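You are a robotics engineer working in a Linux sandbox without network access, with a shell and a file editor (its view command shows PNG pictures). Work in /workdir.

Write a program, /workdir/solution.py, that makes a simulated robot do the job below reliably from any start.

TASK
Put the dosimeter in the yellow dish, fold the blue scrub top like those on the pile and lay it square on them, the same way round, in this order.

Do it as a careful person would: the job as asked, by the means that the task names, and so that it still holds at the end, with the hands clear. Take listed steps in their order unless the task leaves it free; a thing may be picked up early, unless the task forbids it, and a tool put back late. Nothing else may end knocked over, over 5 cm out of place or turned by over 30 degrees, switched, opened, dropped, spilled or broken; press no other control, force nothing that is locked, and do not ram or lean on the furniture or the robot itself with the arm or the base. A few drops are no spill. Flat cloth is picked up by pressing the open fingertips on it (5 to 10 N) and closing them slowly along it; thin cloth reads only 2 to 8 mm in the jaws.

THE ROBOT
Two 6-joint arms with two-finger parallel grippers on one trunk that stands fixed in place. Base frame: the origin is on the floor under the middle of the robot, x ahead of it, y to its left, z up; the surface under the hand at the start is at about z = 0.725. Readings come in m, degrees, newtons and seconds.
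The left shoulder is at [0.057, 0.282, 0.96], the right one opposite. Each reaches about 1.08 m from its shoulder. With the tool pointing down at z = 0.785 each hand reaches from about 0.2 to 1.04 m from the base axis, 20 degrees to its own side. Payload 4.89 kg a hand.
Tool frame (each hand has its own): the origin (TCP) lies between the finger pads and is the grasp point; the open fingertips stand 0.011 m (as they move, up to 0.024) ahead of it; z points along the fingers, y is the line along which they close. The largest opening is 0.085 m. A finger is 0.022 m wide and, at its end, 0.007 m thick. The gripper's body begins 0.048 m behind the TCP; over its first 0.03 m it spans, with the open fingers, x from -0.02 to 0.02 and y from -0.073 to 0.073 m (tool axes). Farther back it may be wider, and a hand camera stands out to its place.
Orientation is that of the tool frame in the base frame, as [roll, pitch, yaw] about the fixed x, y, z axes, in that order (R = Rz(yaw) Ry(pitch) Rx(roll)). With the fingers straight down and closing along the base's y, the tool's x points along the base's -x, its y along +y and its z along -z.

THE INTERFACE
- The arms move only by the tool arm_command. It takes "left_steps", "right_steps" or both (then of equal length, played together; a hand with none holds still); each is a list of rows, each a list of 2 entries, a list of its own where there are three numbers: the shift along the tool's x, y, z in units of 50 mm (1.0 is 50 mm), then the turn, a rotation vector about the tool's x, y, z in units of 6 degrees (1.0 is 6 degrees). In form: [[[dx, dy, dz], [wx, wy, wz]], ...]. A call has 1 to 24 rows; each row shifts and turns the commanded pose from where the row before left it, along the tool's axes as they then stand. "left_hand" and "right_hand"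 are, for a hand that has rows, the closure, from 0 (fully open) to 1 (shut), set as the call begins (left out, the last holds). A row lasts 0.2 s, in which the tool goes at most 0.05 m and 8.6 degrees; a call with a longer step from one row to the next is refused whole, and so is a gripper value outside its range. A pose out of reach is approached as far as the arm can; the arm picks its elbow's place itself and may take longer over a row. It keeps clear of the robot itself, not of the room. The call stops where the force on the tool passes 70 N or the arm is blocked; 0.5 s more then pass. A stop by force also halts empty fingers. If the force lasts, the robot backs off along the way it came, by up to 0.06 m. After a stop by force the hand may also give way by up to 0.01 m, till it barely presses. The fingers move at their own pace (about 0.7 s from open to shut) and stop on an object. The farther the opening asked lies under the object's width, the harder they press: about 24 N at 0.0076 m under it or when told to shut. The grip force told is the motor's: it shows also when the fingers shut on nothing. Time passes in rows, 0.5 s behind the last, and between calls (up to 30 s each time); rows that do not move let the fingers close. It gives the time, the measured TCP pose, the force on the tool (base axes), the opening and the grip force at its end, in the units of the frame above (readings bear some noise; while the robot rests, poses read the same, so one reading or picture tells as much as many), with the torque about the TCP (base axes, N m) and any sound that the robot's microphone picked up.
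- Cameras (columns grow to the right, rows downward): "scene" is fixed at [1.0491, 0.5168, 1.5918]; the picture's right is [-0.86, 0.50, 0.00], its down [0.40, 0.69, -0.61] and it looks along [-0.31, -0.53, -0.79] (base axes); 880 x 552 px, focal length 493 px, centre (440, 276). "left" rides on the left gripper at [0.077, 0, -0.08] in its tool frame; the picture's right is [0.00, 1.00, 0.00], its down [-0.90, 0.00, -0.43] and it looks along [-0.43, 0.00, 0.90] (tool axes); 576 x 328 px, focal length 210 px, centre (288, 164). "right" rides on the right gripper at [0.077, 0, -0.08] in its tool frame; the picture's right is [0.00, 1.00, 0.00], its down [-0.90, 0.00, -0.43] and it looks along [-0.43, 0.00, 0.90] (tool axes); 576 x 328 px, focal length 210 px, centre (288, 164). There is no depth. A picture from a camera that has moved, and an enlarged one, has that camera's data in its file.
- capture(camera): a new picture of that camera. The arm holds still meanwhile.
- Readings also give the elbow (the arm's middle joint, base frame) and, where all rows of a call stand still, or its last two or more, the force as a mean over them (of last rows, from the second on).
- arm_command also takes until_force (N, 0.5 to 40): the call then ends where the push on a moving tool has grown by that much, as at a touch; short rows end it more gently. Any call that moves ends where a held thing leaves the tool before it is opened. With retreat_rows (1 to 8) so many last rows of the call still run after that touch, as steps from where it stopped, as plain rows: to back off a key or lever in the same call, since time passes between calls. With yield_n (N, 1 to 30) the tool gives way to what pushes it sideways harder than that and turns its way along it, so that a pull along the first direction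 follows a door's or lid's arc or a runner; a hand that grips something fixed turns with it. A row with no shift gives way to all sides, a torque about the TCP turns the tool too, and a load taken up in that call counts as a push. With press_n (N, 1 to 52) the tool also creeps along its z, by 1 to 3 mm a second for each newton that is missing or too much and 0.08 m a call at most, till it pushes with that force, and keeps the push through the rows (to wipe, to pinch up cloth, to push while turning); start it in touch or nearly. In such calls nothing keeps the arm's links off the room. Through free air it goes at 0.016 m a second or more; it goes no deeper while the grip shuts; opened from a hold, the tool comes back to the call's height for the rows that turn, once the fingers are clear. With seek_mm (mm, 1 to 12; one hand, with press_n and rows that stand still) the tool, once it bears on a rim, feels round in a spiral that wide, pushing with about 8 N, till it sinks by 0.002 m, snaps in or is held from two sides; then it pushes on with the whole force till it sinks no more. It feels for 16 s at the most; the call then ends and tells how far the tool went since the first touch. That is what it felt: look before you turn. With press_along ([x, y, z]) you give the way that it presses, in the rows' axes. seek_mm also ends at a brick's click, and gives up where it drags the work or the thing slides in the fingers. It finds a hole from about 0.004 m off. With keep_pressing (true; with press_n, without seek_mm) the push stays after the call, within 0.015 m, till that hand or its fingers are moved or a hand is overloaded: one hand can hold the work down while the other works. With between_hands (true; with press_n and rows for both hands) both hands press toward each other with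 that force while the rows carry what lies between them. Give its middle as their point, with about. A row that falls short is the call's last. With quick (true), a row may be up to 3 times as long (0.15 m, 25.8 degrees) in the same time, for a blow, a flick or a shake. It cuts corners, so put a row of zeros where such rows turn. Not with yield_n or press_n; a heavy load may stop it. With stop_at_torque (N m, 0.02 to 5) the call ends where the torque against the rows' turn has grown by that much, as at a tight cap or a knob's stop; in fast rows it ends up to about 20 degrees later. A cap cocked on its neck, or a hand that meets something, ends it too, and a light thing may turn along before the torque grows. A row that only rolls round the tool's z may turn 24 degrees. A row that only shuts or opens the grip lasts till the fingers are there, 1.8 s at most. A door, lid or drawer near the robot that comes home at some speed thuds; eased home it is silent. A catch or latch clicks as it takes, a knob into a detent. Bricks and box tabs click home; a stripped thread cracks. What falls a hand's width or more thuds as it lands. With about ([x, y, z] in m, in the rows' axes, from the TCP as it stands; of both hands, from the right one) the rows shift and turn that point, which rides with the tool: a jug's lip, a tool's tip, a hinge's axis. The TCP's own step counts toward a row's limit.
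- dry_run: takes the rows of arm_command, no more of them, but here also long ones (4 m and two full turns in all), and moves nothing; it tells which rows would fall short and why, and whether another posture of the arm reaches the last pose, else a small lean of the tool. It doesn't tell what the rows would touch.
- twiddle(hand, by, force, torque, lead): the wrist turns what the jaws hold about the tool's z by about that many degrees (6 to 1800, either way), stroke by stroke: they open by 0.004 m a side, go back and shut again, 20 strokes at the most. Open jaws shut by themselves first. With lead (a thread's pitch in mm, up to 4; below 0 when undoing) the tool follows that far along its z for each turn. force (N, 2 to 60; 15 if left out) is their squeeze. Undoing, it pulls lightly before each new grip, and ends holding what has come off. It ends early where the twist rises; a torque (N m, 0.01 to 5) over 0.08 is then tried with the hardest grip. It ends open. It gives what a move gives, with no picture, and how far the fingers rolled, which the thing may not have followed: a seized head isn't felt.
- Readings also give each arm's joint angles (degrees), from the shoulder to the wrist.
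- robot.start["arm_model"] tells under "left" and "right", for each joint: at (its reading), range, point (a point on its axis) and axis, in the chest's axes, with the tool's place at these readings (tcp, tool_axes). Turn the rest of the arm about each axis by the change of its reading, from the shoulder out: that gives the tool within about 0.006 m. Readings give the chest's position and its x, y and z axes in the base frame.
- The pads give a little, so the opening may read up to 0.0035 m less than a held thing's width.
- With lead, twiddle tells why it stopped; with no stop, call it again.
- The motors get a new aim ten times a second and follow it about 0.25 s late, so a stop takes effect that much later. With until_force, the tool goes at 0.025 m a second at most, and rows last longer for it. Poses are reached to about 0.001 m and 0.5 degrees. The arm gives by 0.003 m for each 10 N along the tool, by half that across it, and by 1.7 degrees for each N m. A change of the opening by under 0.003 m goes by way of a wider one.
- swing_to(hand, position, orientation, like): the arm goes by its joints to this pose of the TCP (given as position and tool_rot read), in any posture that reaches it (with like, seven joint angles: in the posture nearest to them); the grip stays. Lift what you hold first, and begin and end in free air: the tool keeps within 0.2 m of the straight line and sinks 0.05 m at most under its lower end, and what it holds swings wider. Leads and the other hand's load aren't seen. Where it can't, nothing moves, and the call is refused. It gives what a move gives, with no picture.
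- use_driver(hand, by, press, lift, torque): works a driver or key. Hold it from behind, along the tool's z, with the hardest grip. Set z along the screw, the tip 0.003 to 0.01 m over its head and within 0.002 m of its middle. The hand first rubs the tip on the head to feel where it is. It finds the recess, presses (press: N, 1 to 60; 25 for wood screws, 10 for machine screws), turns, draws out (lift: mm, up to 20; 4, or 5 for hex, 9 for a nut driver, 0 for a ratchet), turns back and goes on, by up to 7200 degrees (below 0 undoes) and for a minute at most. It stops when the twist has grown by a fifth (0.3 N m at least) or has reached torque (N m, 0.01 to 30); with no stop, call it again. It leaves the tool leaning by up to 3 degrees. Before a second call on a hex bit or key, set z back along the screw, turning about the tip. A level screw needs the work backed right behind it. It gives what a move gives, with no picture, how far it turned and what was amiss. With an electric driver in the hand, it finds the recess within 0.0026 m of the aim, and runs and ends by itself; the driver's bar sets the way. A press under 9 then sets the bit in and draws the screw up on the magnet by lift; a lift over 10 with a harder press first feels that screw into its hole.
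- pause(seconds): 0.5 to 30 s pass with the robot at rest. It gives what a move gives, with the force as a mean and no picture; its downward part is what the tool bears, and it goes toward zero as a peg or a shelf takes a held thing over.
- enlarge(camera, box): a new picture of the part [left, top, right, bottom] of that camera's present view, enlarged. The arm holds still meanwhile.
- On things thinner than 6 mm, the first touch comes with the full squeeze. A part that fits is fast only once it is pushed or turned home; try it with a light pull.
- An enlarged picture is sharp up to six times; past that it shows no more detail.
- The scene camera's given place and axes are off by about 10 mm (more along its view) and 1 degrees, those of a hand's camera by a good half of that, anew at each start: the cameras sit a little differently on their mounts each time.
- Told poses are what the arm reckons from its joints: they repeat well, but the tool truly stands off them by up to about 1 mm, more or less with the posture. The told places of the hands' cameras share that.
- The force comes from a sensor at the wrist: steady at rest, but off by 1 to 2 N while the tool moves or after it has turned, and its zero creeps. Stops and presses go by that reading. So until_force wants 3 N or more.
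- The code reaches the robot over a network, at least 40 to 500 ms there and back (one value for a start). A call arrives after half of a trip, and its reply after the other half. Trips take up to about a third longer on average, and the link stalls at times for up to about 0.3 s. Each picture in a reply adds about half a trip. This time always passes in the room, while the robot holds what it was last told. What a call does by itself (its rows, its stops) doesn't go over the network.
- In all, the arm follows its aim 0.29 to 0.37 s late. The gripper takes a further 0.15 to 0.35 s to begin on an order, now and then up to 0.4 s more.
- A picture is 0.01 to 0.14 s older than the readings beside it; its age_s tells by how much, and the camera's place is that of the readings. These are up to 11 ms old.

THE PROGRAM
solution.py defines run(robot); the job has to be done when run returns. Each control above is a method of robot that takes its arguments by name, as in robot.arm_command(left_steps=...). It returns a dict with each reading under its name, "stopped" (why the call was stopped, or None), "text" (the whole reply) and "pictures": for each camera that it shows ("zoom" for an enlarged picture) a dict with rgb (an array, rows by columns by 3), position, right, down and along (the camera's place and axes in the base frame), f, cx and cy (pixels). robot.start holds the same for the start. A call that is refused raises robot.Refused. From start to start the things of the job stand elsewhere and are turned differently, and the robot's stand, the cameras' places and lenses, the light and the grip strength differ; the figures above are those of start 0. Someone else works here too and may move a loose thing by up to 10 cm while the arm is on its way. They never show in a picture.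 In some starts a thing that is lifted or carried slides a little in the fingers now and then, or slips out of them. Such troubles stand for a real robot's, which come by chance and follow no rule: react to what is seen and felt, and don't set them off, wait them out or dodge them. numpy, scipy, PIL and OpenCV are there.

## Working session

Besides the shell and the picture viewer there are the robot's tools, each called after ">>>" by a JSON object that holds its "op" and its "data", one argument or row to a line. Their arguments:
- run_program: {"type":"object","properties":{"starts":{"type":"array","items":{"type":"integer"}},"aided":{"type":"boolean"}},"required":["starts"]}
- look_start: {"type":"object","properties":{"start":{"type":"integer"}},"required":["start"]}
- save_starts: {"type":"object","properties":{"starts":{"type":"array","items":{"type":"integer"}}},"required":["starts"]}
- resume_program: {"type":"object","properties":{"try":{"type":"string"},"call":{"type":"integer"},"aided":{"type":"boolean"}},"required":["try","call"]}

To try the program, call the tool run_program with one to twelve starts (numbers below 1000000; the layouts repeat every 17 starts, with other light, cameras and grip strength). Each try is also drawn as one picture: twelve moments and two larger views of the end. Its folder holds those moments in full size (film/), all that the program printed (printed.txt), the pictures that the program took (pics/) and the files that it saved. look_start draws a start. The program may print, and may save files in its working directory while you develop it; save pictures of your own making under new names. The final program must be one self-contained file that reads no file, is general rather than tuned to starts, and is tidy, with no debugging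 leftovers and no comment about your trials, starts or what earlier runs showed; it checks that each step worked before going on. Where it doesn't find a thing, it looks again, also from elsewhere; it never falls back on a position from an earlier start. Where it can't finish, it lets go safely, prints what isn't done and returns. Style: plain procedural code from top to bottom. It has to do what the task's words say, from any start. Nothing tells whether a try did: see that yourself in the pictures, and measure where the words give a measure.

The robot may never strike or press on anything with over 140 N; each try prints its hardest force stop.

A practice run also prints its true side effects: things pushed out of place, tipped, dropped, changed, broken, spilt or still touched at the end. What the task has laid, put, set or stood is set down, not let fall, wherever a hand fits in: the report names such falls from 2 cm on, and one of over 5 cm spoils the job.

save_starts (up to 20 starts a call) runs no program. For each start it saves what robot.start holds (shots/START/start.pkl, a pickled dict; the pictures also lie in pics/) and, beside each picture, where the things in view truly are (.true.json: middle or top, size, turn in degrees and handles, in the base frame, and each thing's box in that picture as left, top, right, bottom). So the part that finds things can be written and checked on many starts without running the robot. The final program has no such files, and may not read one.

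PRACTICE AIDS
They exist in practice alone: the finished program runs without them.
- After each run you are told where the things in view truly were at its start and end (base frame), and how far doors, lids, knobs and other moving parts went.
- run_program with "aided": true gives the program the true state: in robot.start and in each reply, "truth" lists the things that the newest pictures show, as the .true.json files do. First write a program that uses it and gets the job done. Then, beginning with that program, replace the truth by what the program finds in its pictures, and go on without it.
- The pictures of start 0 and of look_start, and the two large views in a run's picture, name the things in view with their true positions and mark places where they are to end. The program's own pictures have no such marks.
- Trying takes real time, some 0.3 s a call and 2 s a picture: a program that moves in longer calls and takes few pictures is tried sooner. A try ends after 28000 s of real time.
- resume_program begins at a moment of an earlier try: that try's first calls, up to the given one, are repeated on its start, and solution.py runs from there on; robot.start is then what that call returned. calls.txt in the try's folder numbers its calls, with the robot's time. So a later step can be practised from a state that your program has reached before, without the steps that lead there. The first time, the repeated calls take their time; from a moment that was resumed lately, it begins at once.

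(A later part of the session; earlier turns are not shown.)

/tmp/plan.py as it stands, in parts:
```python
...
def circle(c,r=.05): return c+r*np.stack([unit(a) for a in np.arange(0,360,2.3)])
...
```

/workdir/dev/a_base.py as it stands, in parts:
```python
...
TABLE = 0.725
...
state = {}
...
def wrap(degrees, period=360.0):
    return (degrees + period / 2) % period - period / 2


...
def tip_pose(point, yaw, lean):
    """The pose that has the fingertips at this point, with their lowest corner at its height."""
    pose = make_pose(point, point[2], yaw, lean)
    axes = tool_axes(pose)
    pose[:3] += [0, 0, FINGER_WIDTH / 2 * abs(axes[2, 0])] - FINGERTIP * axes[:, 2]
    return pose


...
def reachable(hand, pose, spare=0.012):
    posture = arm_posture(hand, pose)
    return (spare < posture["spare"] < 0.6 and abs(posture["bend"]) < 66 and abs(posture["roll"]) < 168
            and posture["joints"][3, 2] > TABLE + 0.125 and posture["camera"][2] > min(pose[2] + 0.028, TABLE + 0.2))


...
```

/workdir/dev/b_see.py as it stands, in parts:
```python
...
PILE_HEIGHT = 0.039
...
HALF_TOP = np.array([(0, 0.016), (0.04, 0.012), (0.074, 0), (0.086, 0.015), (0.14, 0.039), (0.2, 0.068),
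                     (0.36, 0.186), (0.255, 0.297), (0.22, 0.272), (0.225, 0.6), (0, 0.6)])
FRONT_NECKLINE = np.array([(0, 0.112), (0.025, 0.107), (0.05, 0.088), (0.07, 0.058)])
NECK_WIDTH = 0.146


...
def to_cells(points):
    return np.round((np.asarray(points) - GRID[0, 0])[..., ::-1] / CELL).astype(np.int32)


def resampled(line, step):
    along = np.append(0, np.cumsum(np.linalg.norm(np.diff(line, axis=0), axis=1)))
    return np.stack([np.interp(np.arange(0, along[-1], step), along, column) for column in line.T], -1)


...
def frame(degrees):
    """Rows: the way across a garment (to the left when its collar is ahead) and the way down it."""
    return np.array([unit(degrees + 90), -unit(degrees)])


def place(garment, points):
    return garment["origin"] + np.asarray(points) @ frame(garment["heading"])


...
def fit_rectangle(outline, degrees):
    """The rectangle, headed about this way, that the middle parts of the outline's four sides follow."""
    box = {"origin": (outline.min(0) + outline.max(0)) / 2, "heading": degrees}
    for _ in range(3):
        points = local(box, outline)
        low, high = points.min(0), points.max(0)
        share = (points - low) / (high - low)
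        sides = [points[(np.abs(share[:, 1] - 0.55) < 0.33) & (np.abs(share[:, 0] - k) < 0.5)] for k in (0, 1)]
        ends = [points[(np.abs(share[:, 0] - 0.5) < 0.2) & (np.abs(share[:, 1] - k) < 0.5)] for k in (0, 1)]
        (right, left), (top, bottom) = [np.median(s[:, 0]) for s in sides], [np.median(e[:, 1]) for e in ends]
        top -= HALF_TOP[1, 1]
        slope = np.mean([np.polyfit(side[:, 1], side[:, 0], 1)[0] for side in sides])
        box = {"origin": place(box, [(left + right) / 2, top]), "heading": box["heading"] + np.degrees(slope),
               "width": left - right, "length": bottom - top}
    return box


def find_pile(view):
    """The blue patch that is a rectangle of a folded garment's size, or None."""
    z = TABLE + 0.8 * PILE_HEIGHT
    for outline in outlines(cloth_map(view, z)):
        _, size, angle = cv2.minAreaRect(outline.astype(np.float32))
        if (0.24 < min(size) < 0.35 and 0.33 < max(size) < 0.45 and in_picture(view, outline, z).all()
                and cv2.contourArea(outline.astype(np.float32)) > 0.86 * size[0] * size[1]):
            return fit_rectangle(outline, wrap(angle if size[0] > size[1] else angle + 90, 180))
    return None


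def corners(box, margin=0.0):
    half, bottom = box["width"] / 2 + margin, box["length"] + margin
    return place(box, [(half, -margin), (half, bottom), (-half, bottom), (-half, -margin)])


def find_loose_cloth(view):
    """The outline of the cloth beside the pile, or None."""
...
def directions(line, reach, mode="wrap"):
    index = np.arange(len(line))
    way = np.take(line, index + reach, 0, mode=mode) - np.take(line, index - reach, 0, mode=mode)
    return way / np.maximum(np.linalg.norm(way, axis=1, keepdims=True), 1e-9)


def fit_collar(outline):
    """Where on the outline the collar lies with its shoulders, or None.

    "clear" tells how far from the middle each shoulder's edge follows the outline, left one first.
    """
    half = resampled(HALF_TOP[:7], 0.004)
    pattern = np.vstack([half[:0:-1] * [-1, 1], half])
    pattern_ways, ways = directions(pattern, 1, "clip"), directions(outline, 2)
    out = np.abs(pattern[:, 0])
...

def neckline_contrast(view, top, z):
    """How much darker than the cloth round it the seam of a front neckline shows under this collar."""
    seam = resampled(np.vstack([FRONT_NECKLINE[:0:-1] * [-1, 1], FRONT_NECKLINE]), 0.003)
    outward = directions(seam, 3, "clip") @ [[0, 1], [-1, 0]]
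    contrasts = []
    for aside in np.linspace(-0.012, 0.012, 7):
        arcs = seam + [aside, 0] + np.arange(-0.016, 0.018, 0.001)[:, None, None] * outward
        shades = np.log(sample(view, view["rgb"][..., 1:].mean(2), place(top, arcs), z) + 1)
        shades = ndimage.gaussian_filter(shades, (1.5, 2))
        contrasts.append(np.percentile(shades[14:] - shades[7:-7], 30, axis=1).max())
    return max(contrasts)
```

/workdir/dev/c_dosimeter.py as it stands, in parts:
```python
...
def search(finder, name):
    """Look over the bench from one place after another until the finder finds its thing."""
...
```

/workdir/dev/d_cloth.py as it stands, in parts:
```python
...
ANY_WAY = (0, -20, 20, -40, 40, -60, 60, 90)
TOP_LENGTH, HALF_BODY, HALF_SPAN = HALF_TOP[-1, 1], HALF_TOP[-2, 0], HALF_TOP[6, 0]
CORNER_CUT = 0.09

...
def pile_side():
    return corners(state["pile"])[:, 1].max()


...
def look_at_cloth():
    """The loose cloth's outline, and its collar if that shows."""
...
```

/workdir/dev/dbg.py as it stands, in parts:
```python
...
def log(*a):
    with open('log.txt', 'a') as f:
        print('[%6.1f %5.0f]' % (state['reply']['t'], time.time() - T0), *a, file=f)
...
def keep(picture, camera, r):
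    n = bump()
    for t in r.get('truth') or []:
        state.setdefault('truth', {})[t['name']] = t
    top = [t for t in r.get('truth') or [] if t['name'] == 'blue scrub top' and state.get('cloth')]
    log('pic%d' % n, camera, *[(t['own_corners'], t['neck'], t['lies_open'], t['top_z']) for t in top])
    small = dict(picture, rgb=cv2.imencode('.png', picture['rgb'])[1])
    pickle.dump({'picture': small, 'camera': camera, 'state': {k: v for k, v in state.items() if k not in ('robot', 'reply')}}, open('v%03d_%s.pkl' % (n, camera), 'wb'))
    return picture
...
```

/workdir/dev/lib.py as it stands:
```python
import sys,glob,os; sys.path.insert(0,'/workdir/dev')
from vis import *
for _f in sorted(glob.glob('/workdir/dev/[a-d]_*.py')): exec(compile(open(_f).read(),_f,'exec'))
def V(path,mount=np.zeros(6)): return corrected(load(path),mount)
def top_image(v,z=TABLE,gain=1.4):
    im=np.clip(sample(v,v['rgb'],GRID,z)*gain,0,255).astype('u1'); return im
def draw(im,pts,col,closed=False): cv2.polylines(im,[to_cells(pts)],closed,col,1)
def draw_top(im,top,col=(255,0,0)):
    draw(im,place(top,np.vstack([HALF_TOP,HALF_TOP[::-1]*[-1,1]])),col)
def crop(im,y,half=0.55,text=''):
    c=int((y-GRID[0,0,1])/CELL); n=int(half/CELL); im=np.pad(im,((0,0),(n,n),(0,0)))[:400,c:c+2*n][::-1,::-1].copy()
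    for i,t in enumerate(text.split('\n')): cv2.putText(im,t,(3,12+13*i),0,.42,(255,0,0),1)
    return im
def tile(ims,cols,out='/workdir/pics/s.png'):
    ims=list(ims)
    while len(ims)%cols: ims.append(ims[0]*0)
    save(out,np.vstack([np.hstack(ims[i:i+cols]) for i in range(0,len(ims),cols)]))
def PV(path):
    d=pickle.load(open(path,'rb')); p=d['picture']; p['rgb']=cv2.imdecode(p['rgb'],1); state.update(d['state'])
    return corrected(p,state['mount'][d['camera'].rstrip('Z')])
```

View /workdir/pics/s.png

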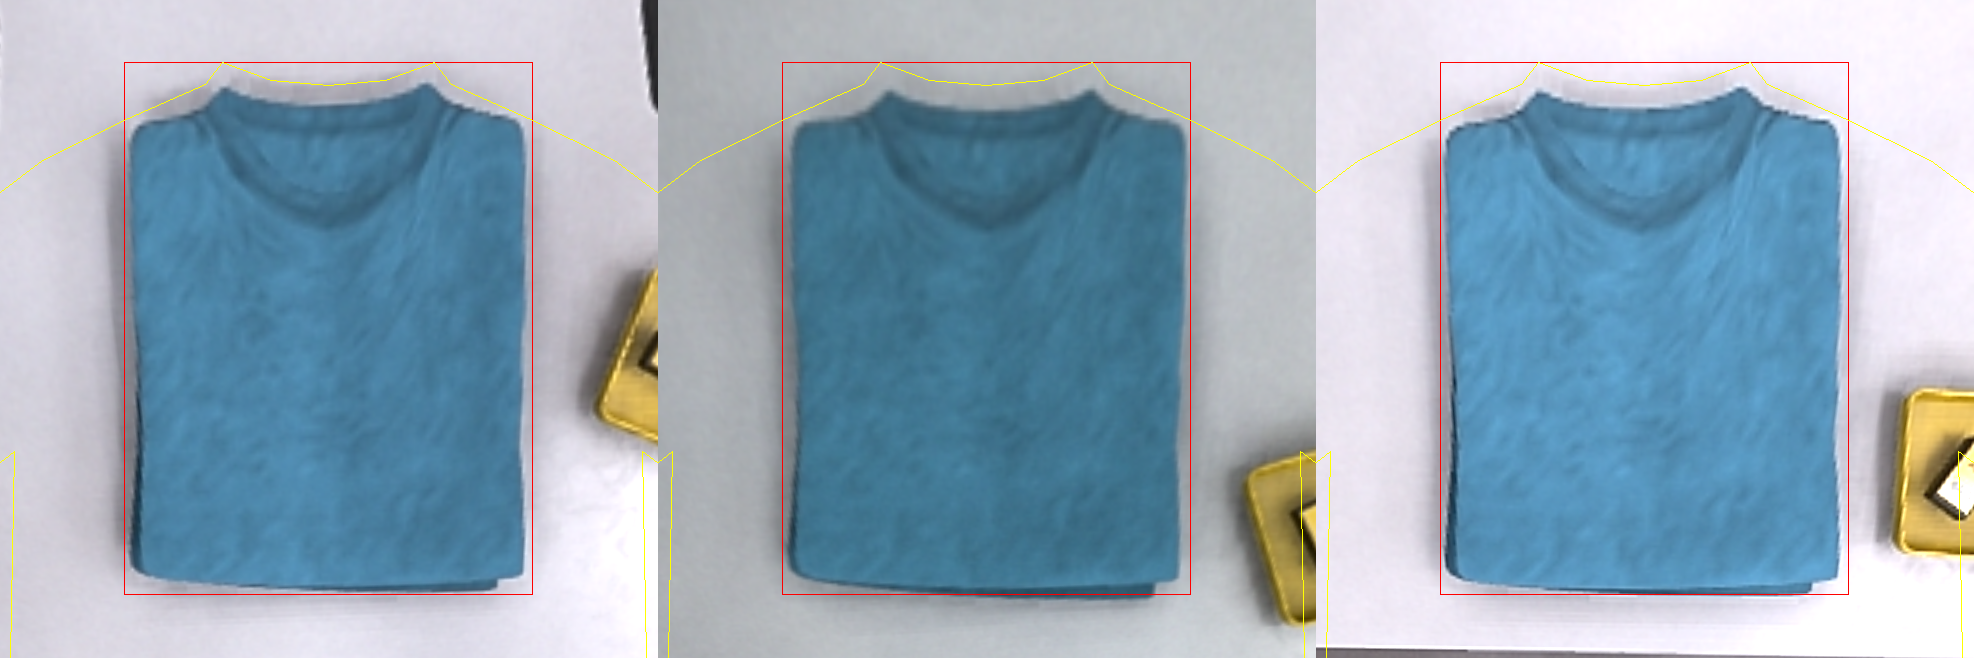

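```bash
cd /workdir; python3 - <<'E'
s=open('dev/b_see.py').read()
s=s.replace('box["heading"] + np.degrees(slope)','box["heading"] - np.degrees(slope)')
s=s.replace("(0.225, 0.6), (0, 0.6)])","(0.225, 0.665), (0, 0.665)])")
s=s.replace("NECK_WIDTH = 0.146\n","TOP_LENGTH, HALF_BODY, HALF_SPAN = HALF_TOP[-1, 1], HALF_TOP[-2, 0], HALF_TOP[6, 0]\n")
s=s.replace("z = TABLE + 0.8 * PILE_HEIGHT","z = TABLE + 0.5 * PILE_HEIGHT")
a=s.index('def fit_collar'); b=s.index('def neckline_contrast')
s=s[:a]+'''PATTERN = resampled(np.vstack([HALF_TOP, HALF_TOP[-2::-1] * [-1, 1]]), 0.004)
PATTERN_WAYS = directions(PATTERN, 1)
OUT, DOWN = np.abs(PATTERN[:, 0]), PATTERN[:, 1]
PARTS = {"collar": (OUT < 0.1) & (DOWN < 0.1), "shoulder": (OUT >= 0.1) & (OUT < 0.21) & (DOWN < 0.1),
         "sleeve": (OUT >= 0.21) & (DOWN < 0.3), "flank": (OUT > 0.2) & (DOWN > 0.3) & (DOWN < 0.5),
         "corner": np.hypot(OUT - HALF_BODY, DOWN - TOP_LENGTH) < 0.1}


def on_bench(outline):
    """The part of an outline that is not hanging over the bench's edge, and its directions."""
    kept = outline[:, 0] > state["edge"][0] * outline[:, 1] + state["edge"][1]
    return outline[kept], directions(outline, 2)[kept]


def snap(top, outline, weight, slack):
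    """The top's place moved till its weighted edge follows the outline, with how well each bit of the edge does."""
    points, ways = on_bench(outline)
    tree, top = cKDTree(points), dict(top)
    for widen in (2.5, 2.0, 1.5, 1.2, 1.0, 1.0, 1.0):
        edge = place(top, PATTERN)
        distance, nearest = tree.query(edge)
        alike = np.sum(PATTERN_WAYS @ frame(top["heading"]) * ways[nearest], 1)
        fit = np.exp(-(distance / slack / widen) ** 2 - 10 * (1 - alike) / widen)
        normal = ways[nearest] @ [[0, 1], [-1, 0]]
        rows = np.column_stack([normal, np.sum((edge - top["origin"]) * ways[nearest], 1)])
        gaps = np.sum((points[nearest] - edge) * normal, 1)
        trusted = rows.T * fit * weight
        step = np.linalg.solve(trusted @ rows + np.diag([0.3, 0.3, 0.02]), trusted @ gaps)
        top.update(origin=top["origin"] + step[:2], heading=wrap(top["heading"] + np.degrees(step[2])))
    return dict(top, fit=fit, score=float(fit @ weight) * 0.004)


def fit_top(outline):
    """The place of a flat top whose edge the most of this outline follows."""
    points, ways = (each[::3] for each in on_bench(outline))
    weight = np.select([PARTS["collar"], DOWN < 0.5], [2.0, 1.0], 0.3)
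    guesses = []
    for degrees in range(-180, 180, 4):
        seen, own = np.nonzero(ways @ (PATTERN_WAYS @ frame(degrees)).T > 0.96)
        origins = points[seen] - PATTERN[own] @ frame(degrees)
        votes, xs, ys = np.histogram2d(*origins.T, [np.arange(0.4, 1.3, 0.008), np.arange(-0.6, 1.1, 0.008)],
                                       weights=weight[own])
        votes = ndimage.gaussian_filter(votes, 1.0)
        row, column = np.unravel_index(votes.argmax(), votes.shape)
        guesses.append((votes.max(), {"origin": np.array([xs[row], ys[column]]) + 0.004, "heading": degrees}))
    guesses = sorted(guesses, key=lambda guess: -guess[0])[:20]
    return max((snap(top, outline, weight, 0.014) for _, top in guesses), key=lambda top: top["score"])


def shows(top, part, side=0):
    """The share of this part of the top's edge, on one side or both, that lies where it does on a flat top."""
    return top["fit"][PARTS[part] & (PATTERN[:, 0] * side >= 0)].mean()


'''+s[b:]
open('dev/b_see.py','w').write(s)
E
cat > dev/tops.py <<'E'
"""tops.py cols rundir...: all views from above with fits"""
exec(open('/workdir/dev/lib.py').read())
import re,time
ims=[]
for d in sys.argv[2:]:
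    txt=open(d+'/log.txt').read()
    for m in re.finditer(r'>> look_at_cloth.*?pic(\d+) (left|right)',txt,re.S):
        v=PV(d+'/v%03d_%s.pkl'%(int(m[1]),m[2])); im=top_image(v); o=find_loose_cloth(v); t=d.split('/')[-1]+' '+m[1]
        if o is not None:
            top=fit_top(o)
            draw_top(im,top); t+=' %.2f h%.0f'%(top['score'],top['heading'])
            for side in (1,-1): t+='\n%+d '%side+' '.join('%s %.1f'%(p[:3],shows(top,p,side)) for p in PARTS)
            z=glob.glob(d+'/v%03d_*Z.pkl'%(int(m[1])+1))
            if z: t+='\nneck %.3f'%neckline_contrast(PV(z[0]),snap(top,o,1.0*(OUT<0.15)*(DOWN<0.1),0.005),TABLE+.004)
        draw(im,corners(state['pile']),(0,255,0),True)
        tr=state['truth'].get('blue scrub top')
        if tr:
            for i,c in enumerate(tr['own_corners']+[tr['neck']]): cv2.circle(im,tuple(to_cells(c[:2])),3,[(255,0,0),(255,140,0),(255,255,0),(255,255,255),(255,0,255)][i],-1)
        g=re.search(r'call\d+ [^\n]*press_n|>> look_at_cloth',txt[m.end():])
        if g:
            for q in re.findall(r' [lr] \[([-\d.]+), ([-\d.]+)',g[0]): cv2.drawMarker(im,tuple(to_cells(np.array(q,float))),(0,0,0),0,9)
        ims.append(crop(im,pile_side()+.36,.48)[30:360].copy())
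        for i,l in enumerate(t.split('\n')): cv2.putText(ims[-1],l,(3,12+13*i),0,.42,(200,0,0),1)
tile(ims,int(sys.argv[1]))
E
time python3 dev/tops.py 5 runs/005_start5 runs/005_start3 runs/005_start8
python3 - <<'E'
exec(open('/workdir/dev/lib.py').read())
for h in (0.015,0.05,0.1,0.2,0.3,0.4,0.5,0.6,0.7,0.8):
    out=[]
    for maxlean in (0,30,48,60,90,120):
        r=1.15
        while r>0.5 and not any(reachable('left',tip_pose(np.array([.06+r,.42,TABLE+h]),0,(l,0))) for l in range(0,maxlean+1,6)): r-=0.005
        out.append(round(r,3))
    print(h,out)
E
```

```text
0.015 [0.91, 1.03, 1.03, 1.03, 1.03, 1.03]
0.05 [0.91, 1.03, 1.03, 1.03, 1.03, 1.03]
0.1 [0.9, 1.03, 1.03, 1.03, 1.03, 1.03]
0.2 [0.88, 1.02, 1.075, 1.085, 1.085, 1.085]
0.3 [0.845, 0.99, 1.055, 1.085, 1.095, 1.095]
0.4 [0.79, 0.95, 1.03, 1.06, 1.08, 1.08]
0.5 [0.715, 0.895, 0.985, 1.025, 1.06, 1.06]
0.6 [0.615, 0.82, 0.925, 0.975, 1.03, 1.03]
0.7 [0.495, 0.705, 0.84, 0.905, 0.985, 0.985]
0.8 [0.495, 0.53, 0.715, 0.805, 0.925, 0.935]
real	0m6.676s
user	0m6.591s
sys	0m0.347s
```

View /workdir/pics/s.png

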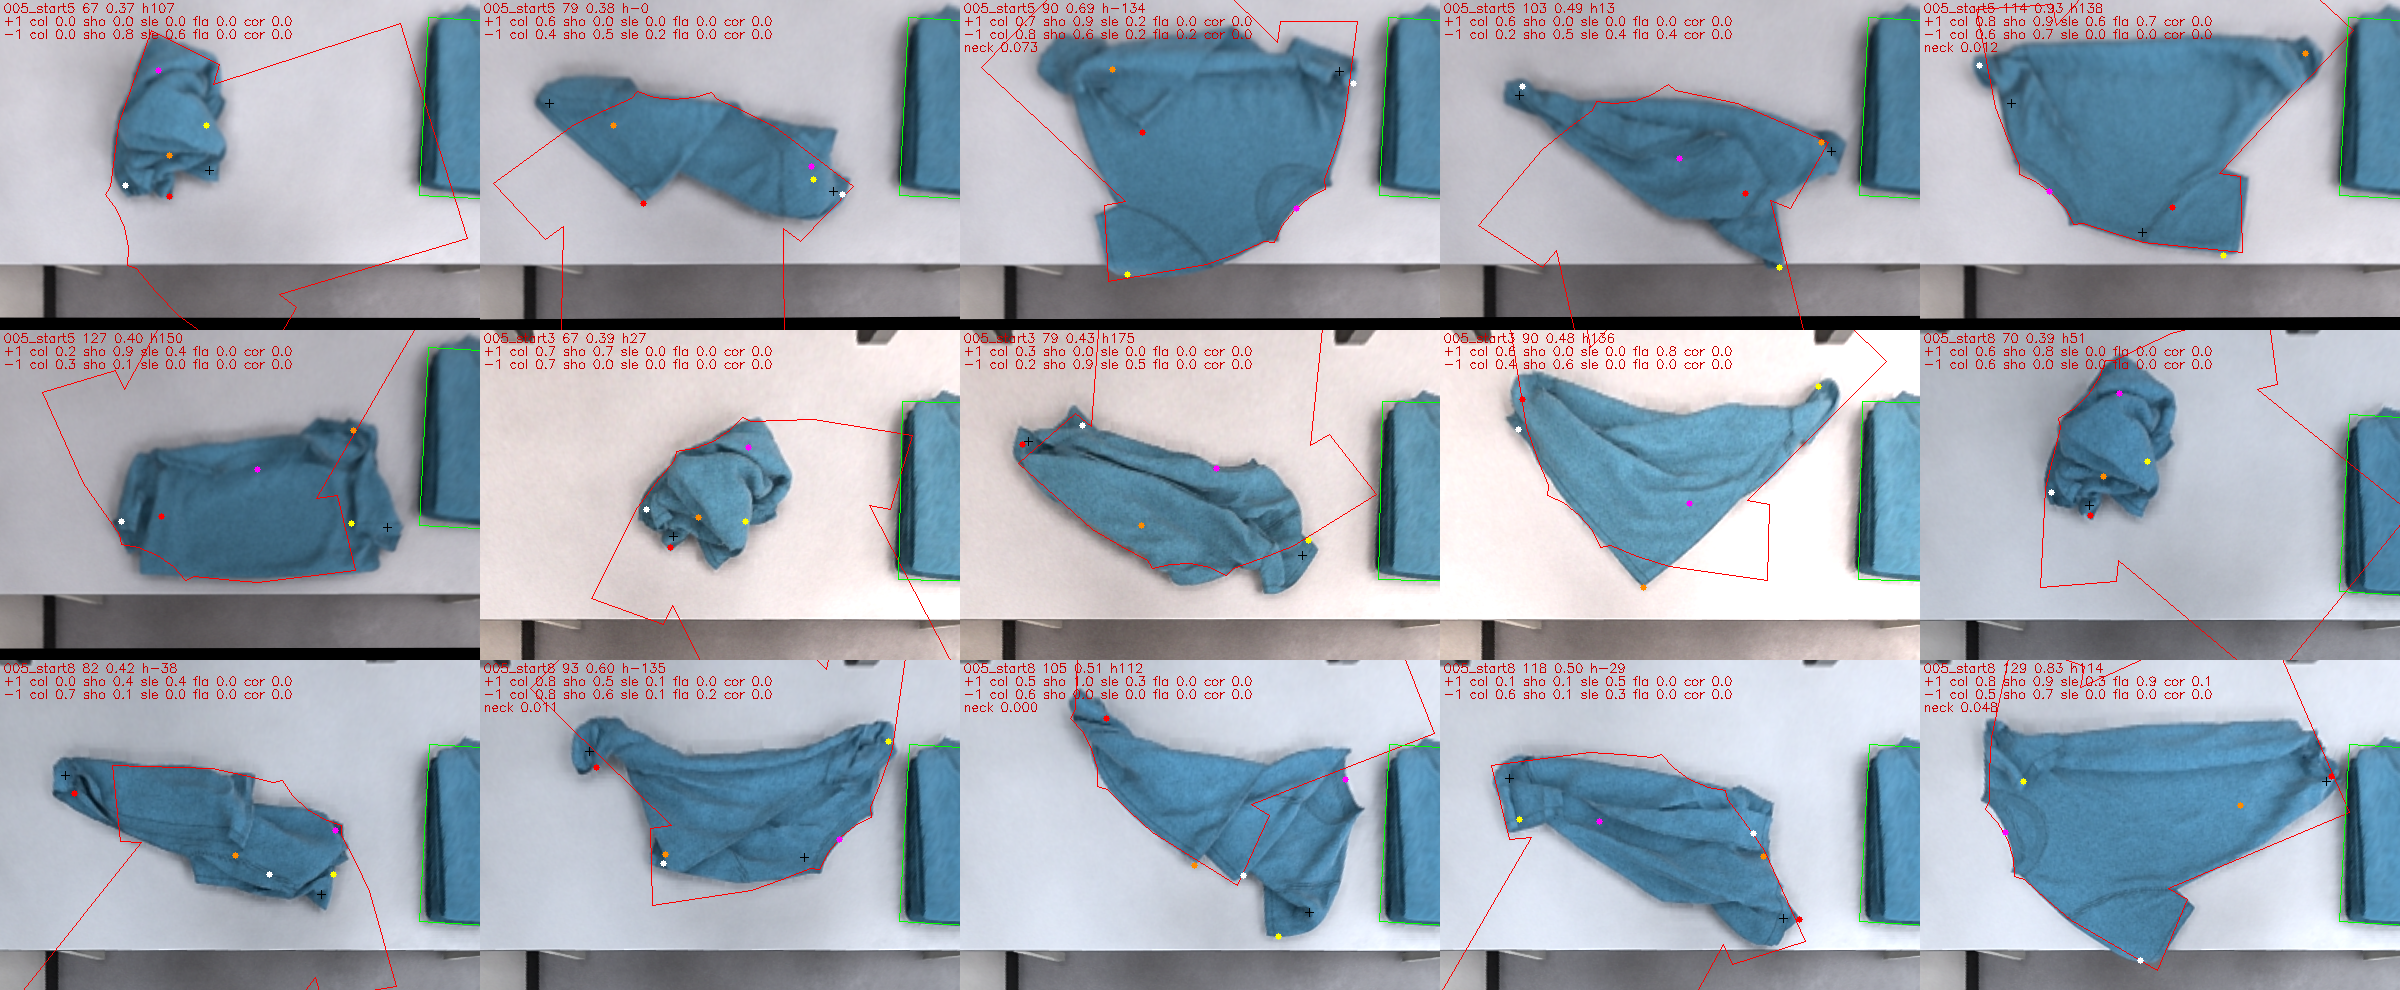

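```bash
cd /workdir; ls runs/005_start8/*scene.pkl; grep -A14 '>> spread_by_side' runs/005_start8/log.txt | cut -c1-250 | head -20; cat > /tmp/v.py <<'E'
exec(open('/workdir/dev/lib.py').read())
ims=[]
for f in sorted(glob.glob('runs/005_start8/*scene.pkl'))[2:6]:
    v=PV(f); ims.append(np.clip(v['rgb']*1.4,0,255).astype('u1'))
tile(ims,2)
E
python3 /tmp/v.py
```

```text
runs/005_start8/v075_scene.pkl
runs/005_start8/v078_scene.pkl
runs/005_start8/v087_scene.pkl
runs/005_start8/v089_scene.pkl
runs/005_start8/v099_scene.pkl
runs/005_start8/v101_scene.pkl
runs/005_start8/v111_scene.pkl
runs/005_start8/v114_scene.pkl
runs/005_start8/v123_scene.pkl
runs/005_start8/v125_scene.pkl
runs/005_start8/v135_scene.pkl
runs/005_start8/v138_scene.pkl
[ 120.7   572] >> spread_by_side .. {'origin': array([0.894, 0.037]), 'heading': -111.942, 'score': 0.419, 'clear': [0.116, 0.199], 'contrast': 0.027592383, 'face': 1} -1
[ 124.7   575] call95 9r 4.0s l [0.927, 0.623, 0.878, 3, 5, 63] F[-2.6, -1.2, 1.3] g0.0452 r [0.72, 0.177, 0.878, 3, 5, 64] F[2.1, 2.0, -2.7] g0.0452 {'quick': True} 
[ 127.7   592] call96 6r 3.0s l [0.958, 0.63, 0.754, 3, 5, 64] F[-1.7, -2.3, 11.9] g0.0455 r [0.743, 0.198, 0.75, 3, 5, 63] F[2.2, 0.9, 2.4] g0.0455  
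[ 133.8   660] call97 3r 6.1s l [0.957, 0.629, 0.758, 3, 5, 64] F[-1.7, -2.0, 6.8] g0.0061 r [0.744, 0.198, 0.752, 3, 5, 63] F[2.4, 1.1, 7.1] g0.0049 {'press_n': 7} 
[ 137.7   709] call98 15r 3.9s l [0.461, 0.594, 1.309, -1, 0, 90] F[-3.6, -2.6, 1.9] g0.0049 r [0.457, 0.112, 1.303, 3, 5, 90] F[2.3, 1.8, -2.9] g0.0041 {'quick': True} 
[ 137.7   709] peek hang
[ 137.7   712] pic99 scene ([[0.453, 0.566, 1.299], [0.451, 0.32, 1.01], [0.507, 0.147, 0.897], [0.448, 0.23, 1.019]], [0.455, 0.068, 1.232], 0.13, 1.309)
[ 143.1   777] call100 22r 5.4s l [1.014, 0.594, 0.764, 18, 4, 81] F[-4.6, -1.4, 6.0] g0.0049 r [0.928, 0.11, 0.762, 25, 16, 80] F[3.4, 0.6, -0.9] g0.0041  
[ 143.1   777] peek laid
[ 143.1   780] pic101 scene ([[1.007, 0.572, 0.758], [0.731, 0.377, 0.739], [0.586, 0.21, 0.734], [0.709, 0.279, 0.737]], [0.9, 0.074, 0.731], 0.33, 0.779)
[ 144.9   800] call102 1r 1.8s l [1.013, 0.595, 0.763, 18, 4, 81] F[-2.0, -1.5, 5.2] g0.0447 r [0.928, 0.111, 0.762, 25, 16, 80] F[3.4, 0.6, -0.9] g0.0447  
[ 147.1   822] call103 3r 2.2s l [0.983, 0.59, 0.893, 18, 4, 81] F[-2.9, -1.7, 2.3] g0.0447 r [0.902, 0.095, 0.891, 25, 16, 80] F[3.0, 0.4, -2.4] g0.0452  
[ 147.1   822] << spread_by_side None
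[ 147.1   822] >> look_at_cloth
[ 149.7   825] call104 9r 2.6s l [0.576, 0.43, 1.263, 10, 0, 0] F[-0.6, 0.0, 0.2] g0.0847 r [0.418, -0.419, 1.082, 1, 1, 0] F[1.4, 0.8, -0.4] g0.0853 {'quick': True} 
--
[ 149.7   827] >> spread_by_side .. {'origin': array([0.762, 0.061]), 'heading': -99.601, 'score': 0.445, 'clear': [0.174, 0.188], 'contrast': 0.00900865, 'face': -1} 1
[ 149.7   828] no: the right hand cannot reach [0.98 0.12 0.72]
[ 149.7   828] >> draw_out .. 33
[ 153.5   831] call107 6r 3.8s l [0.601, 0.159, 0.878, 0, 0, -48] F[1.5, 0.7, -1.3] g0.0447 {'quick': True} 
```

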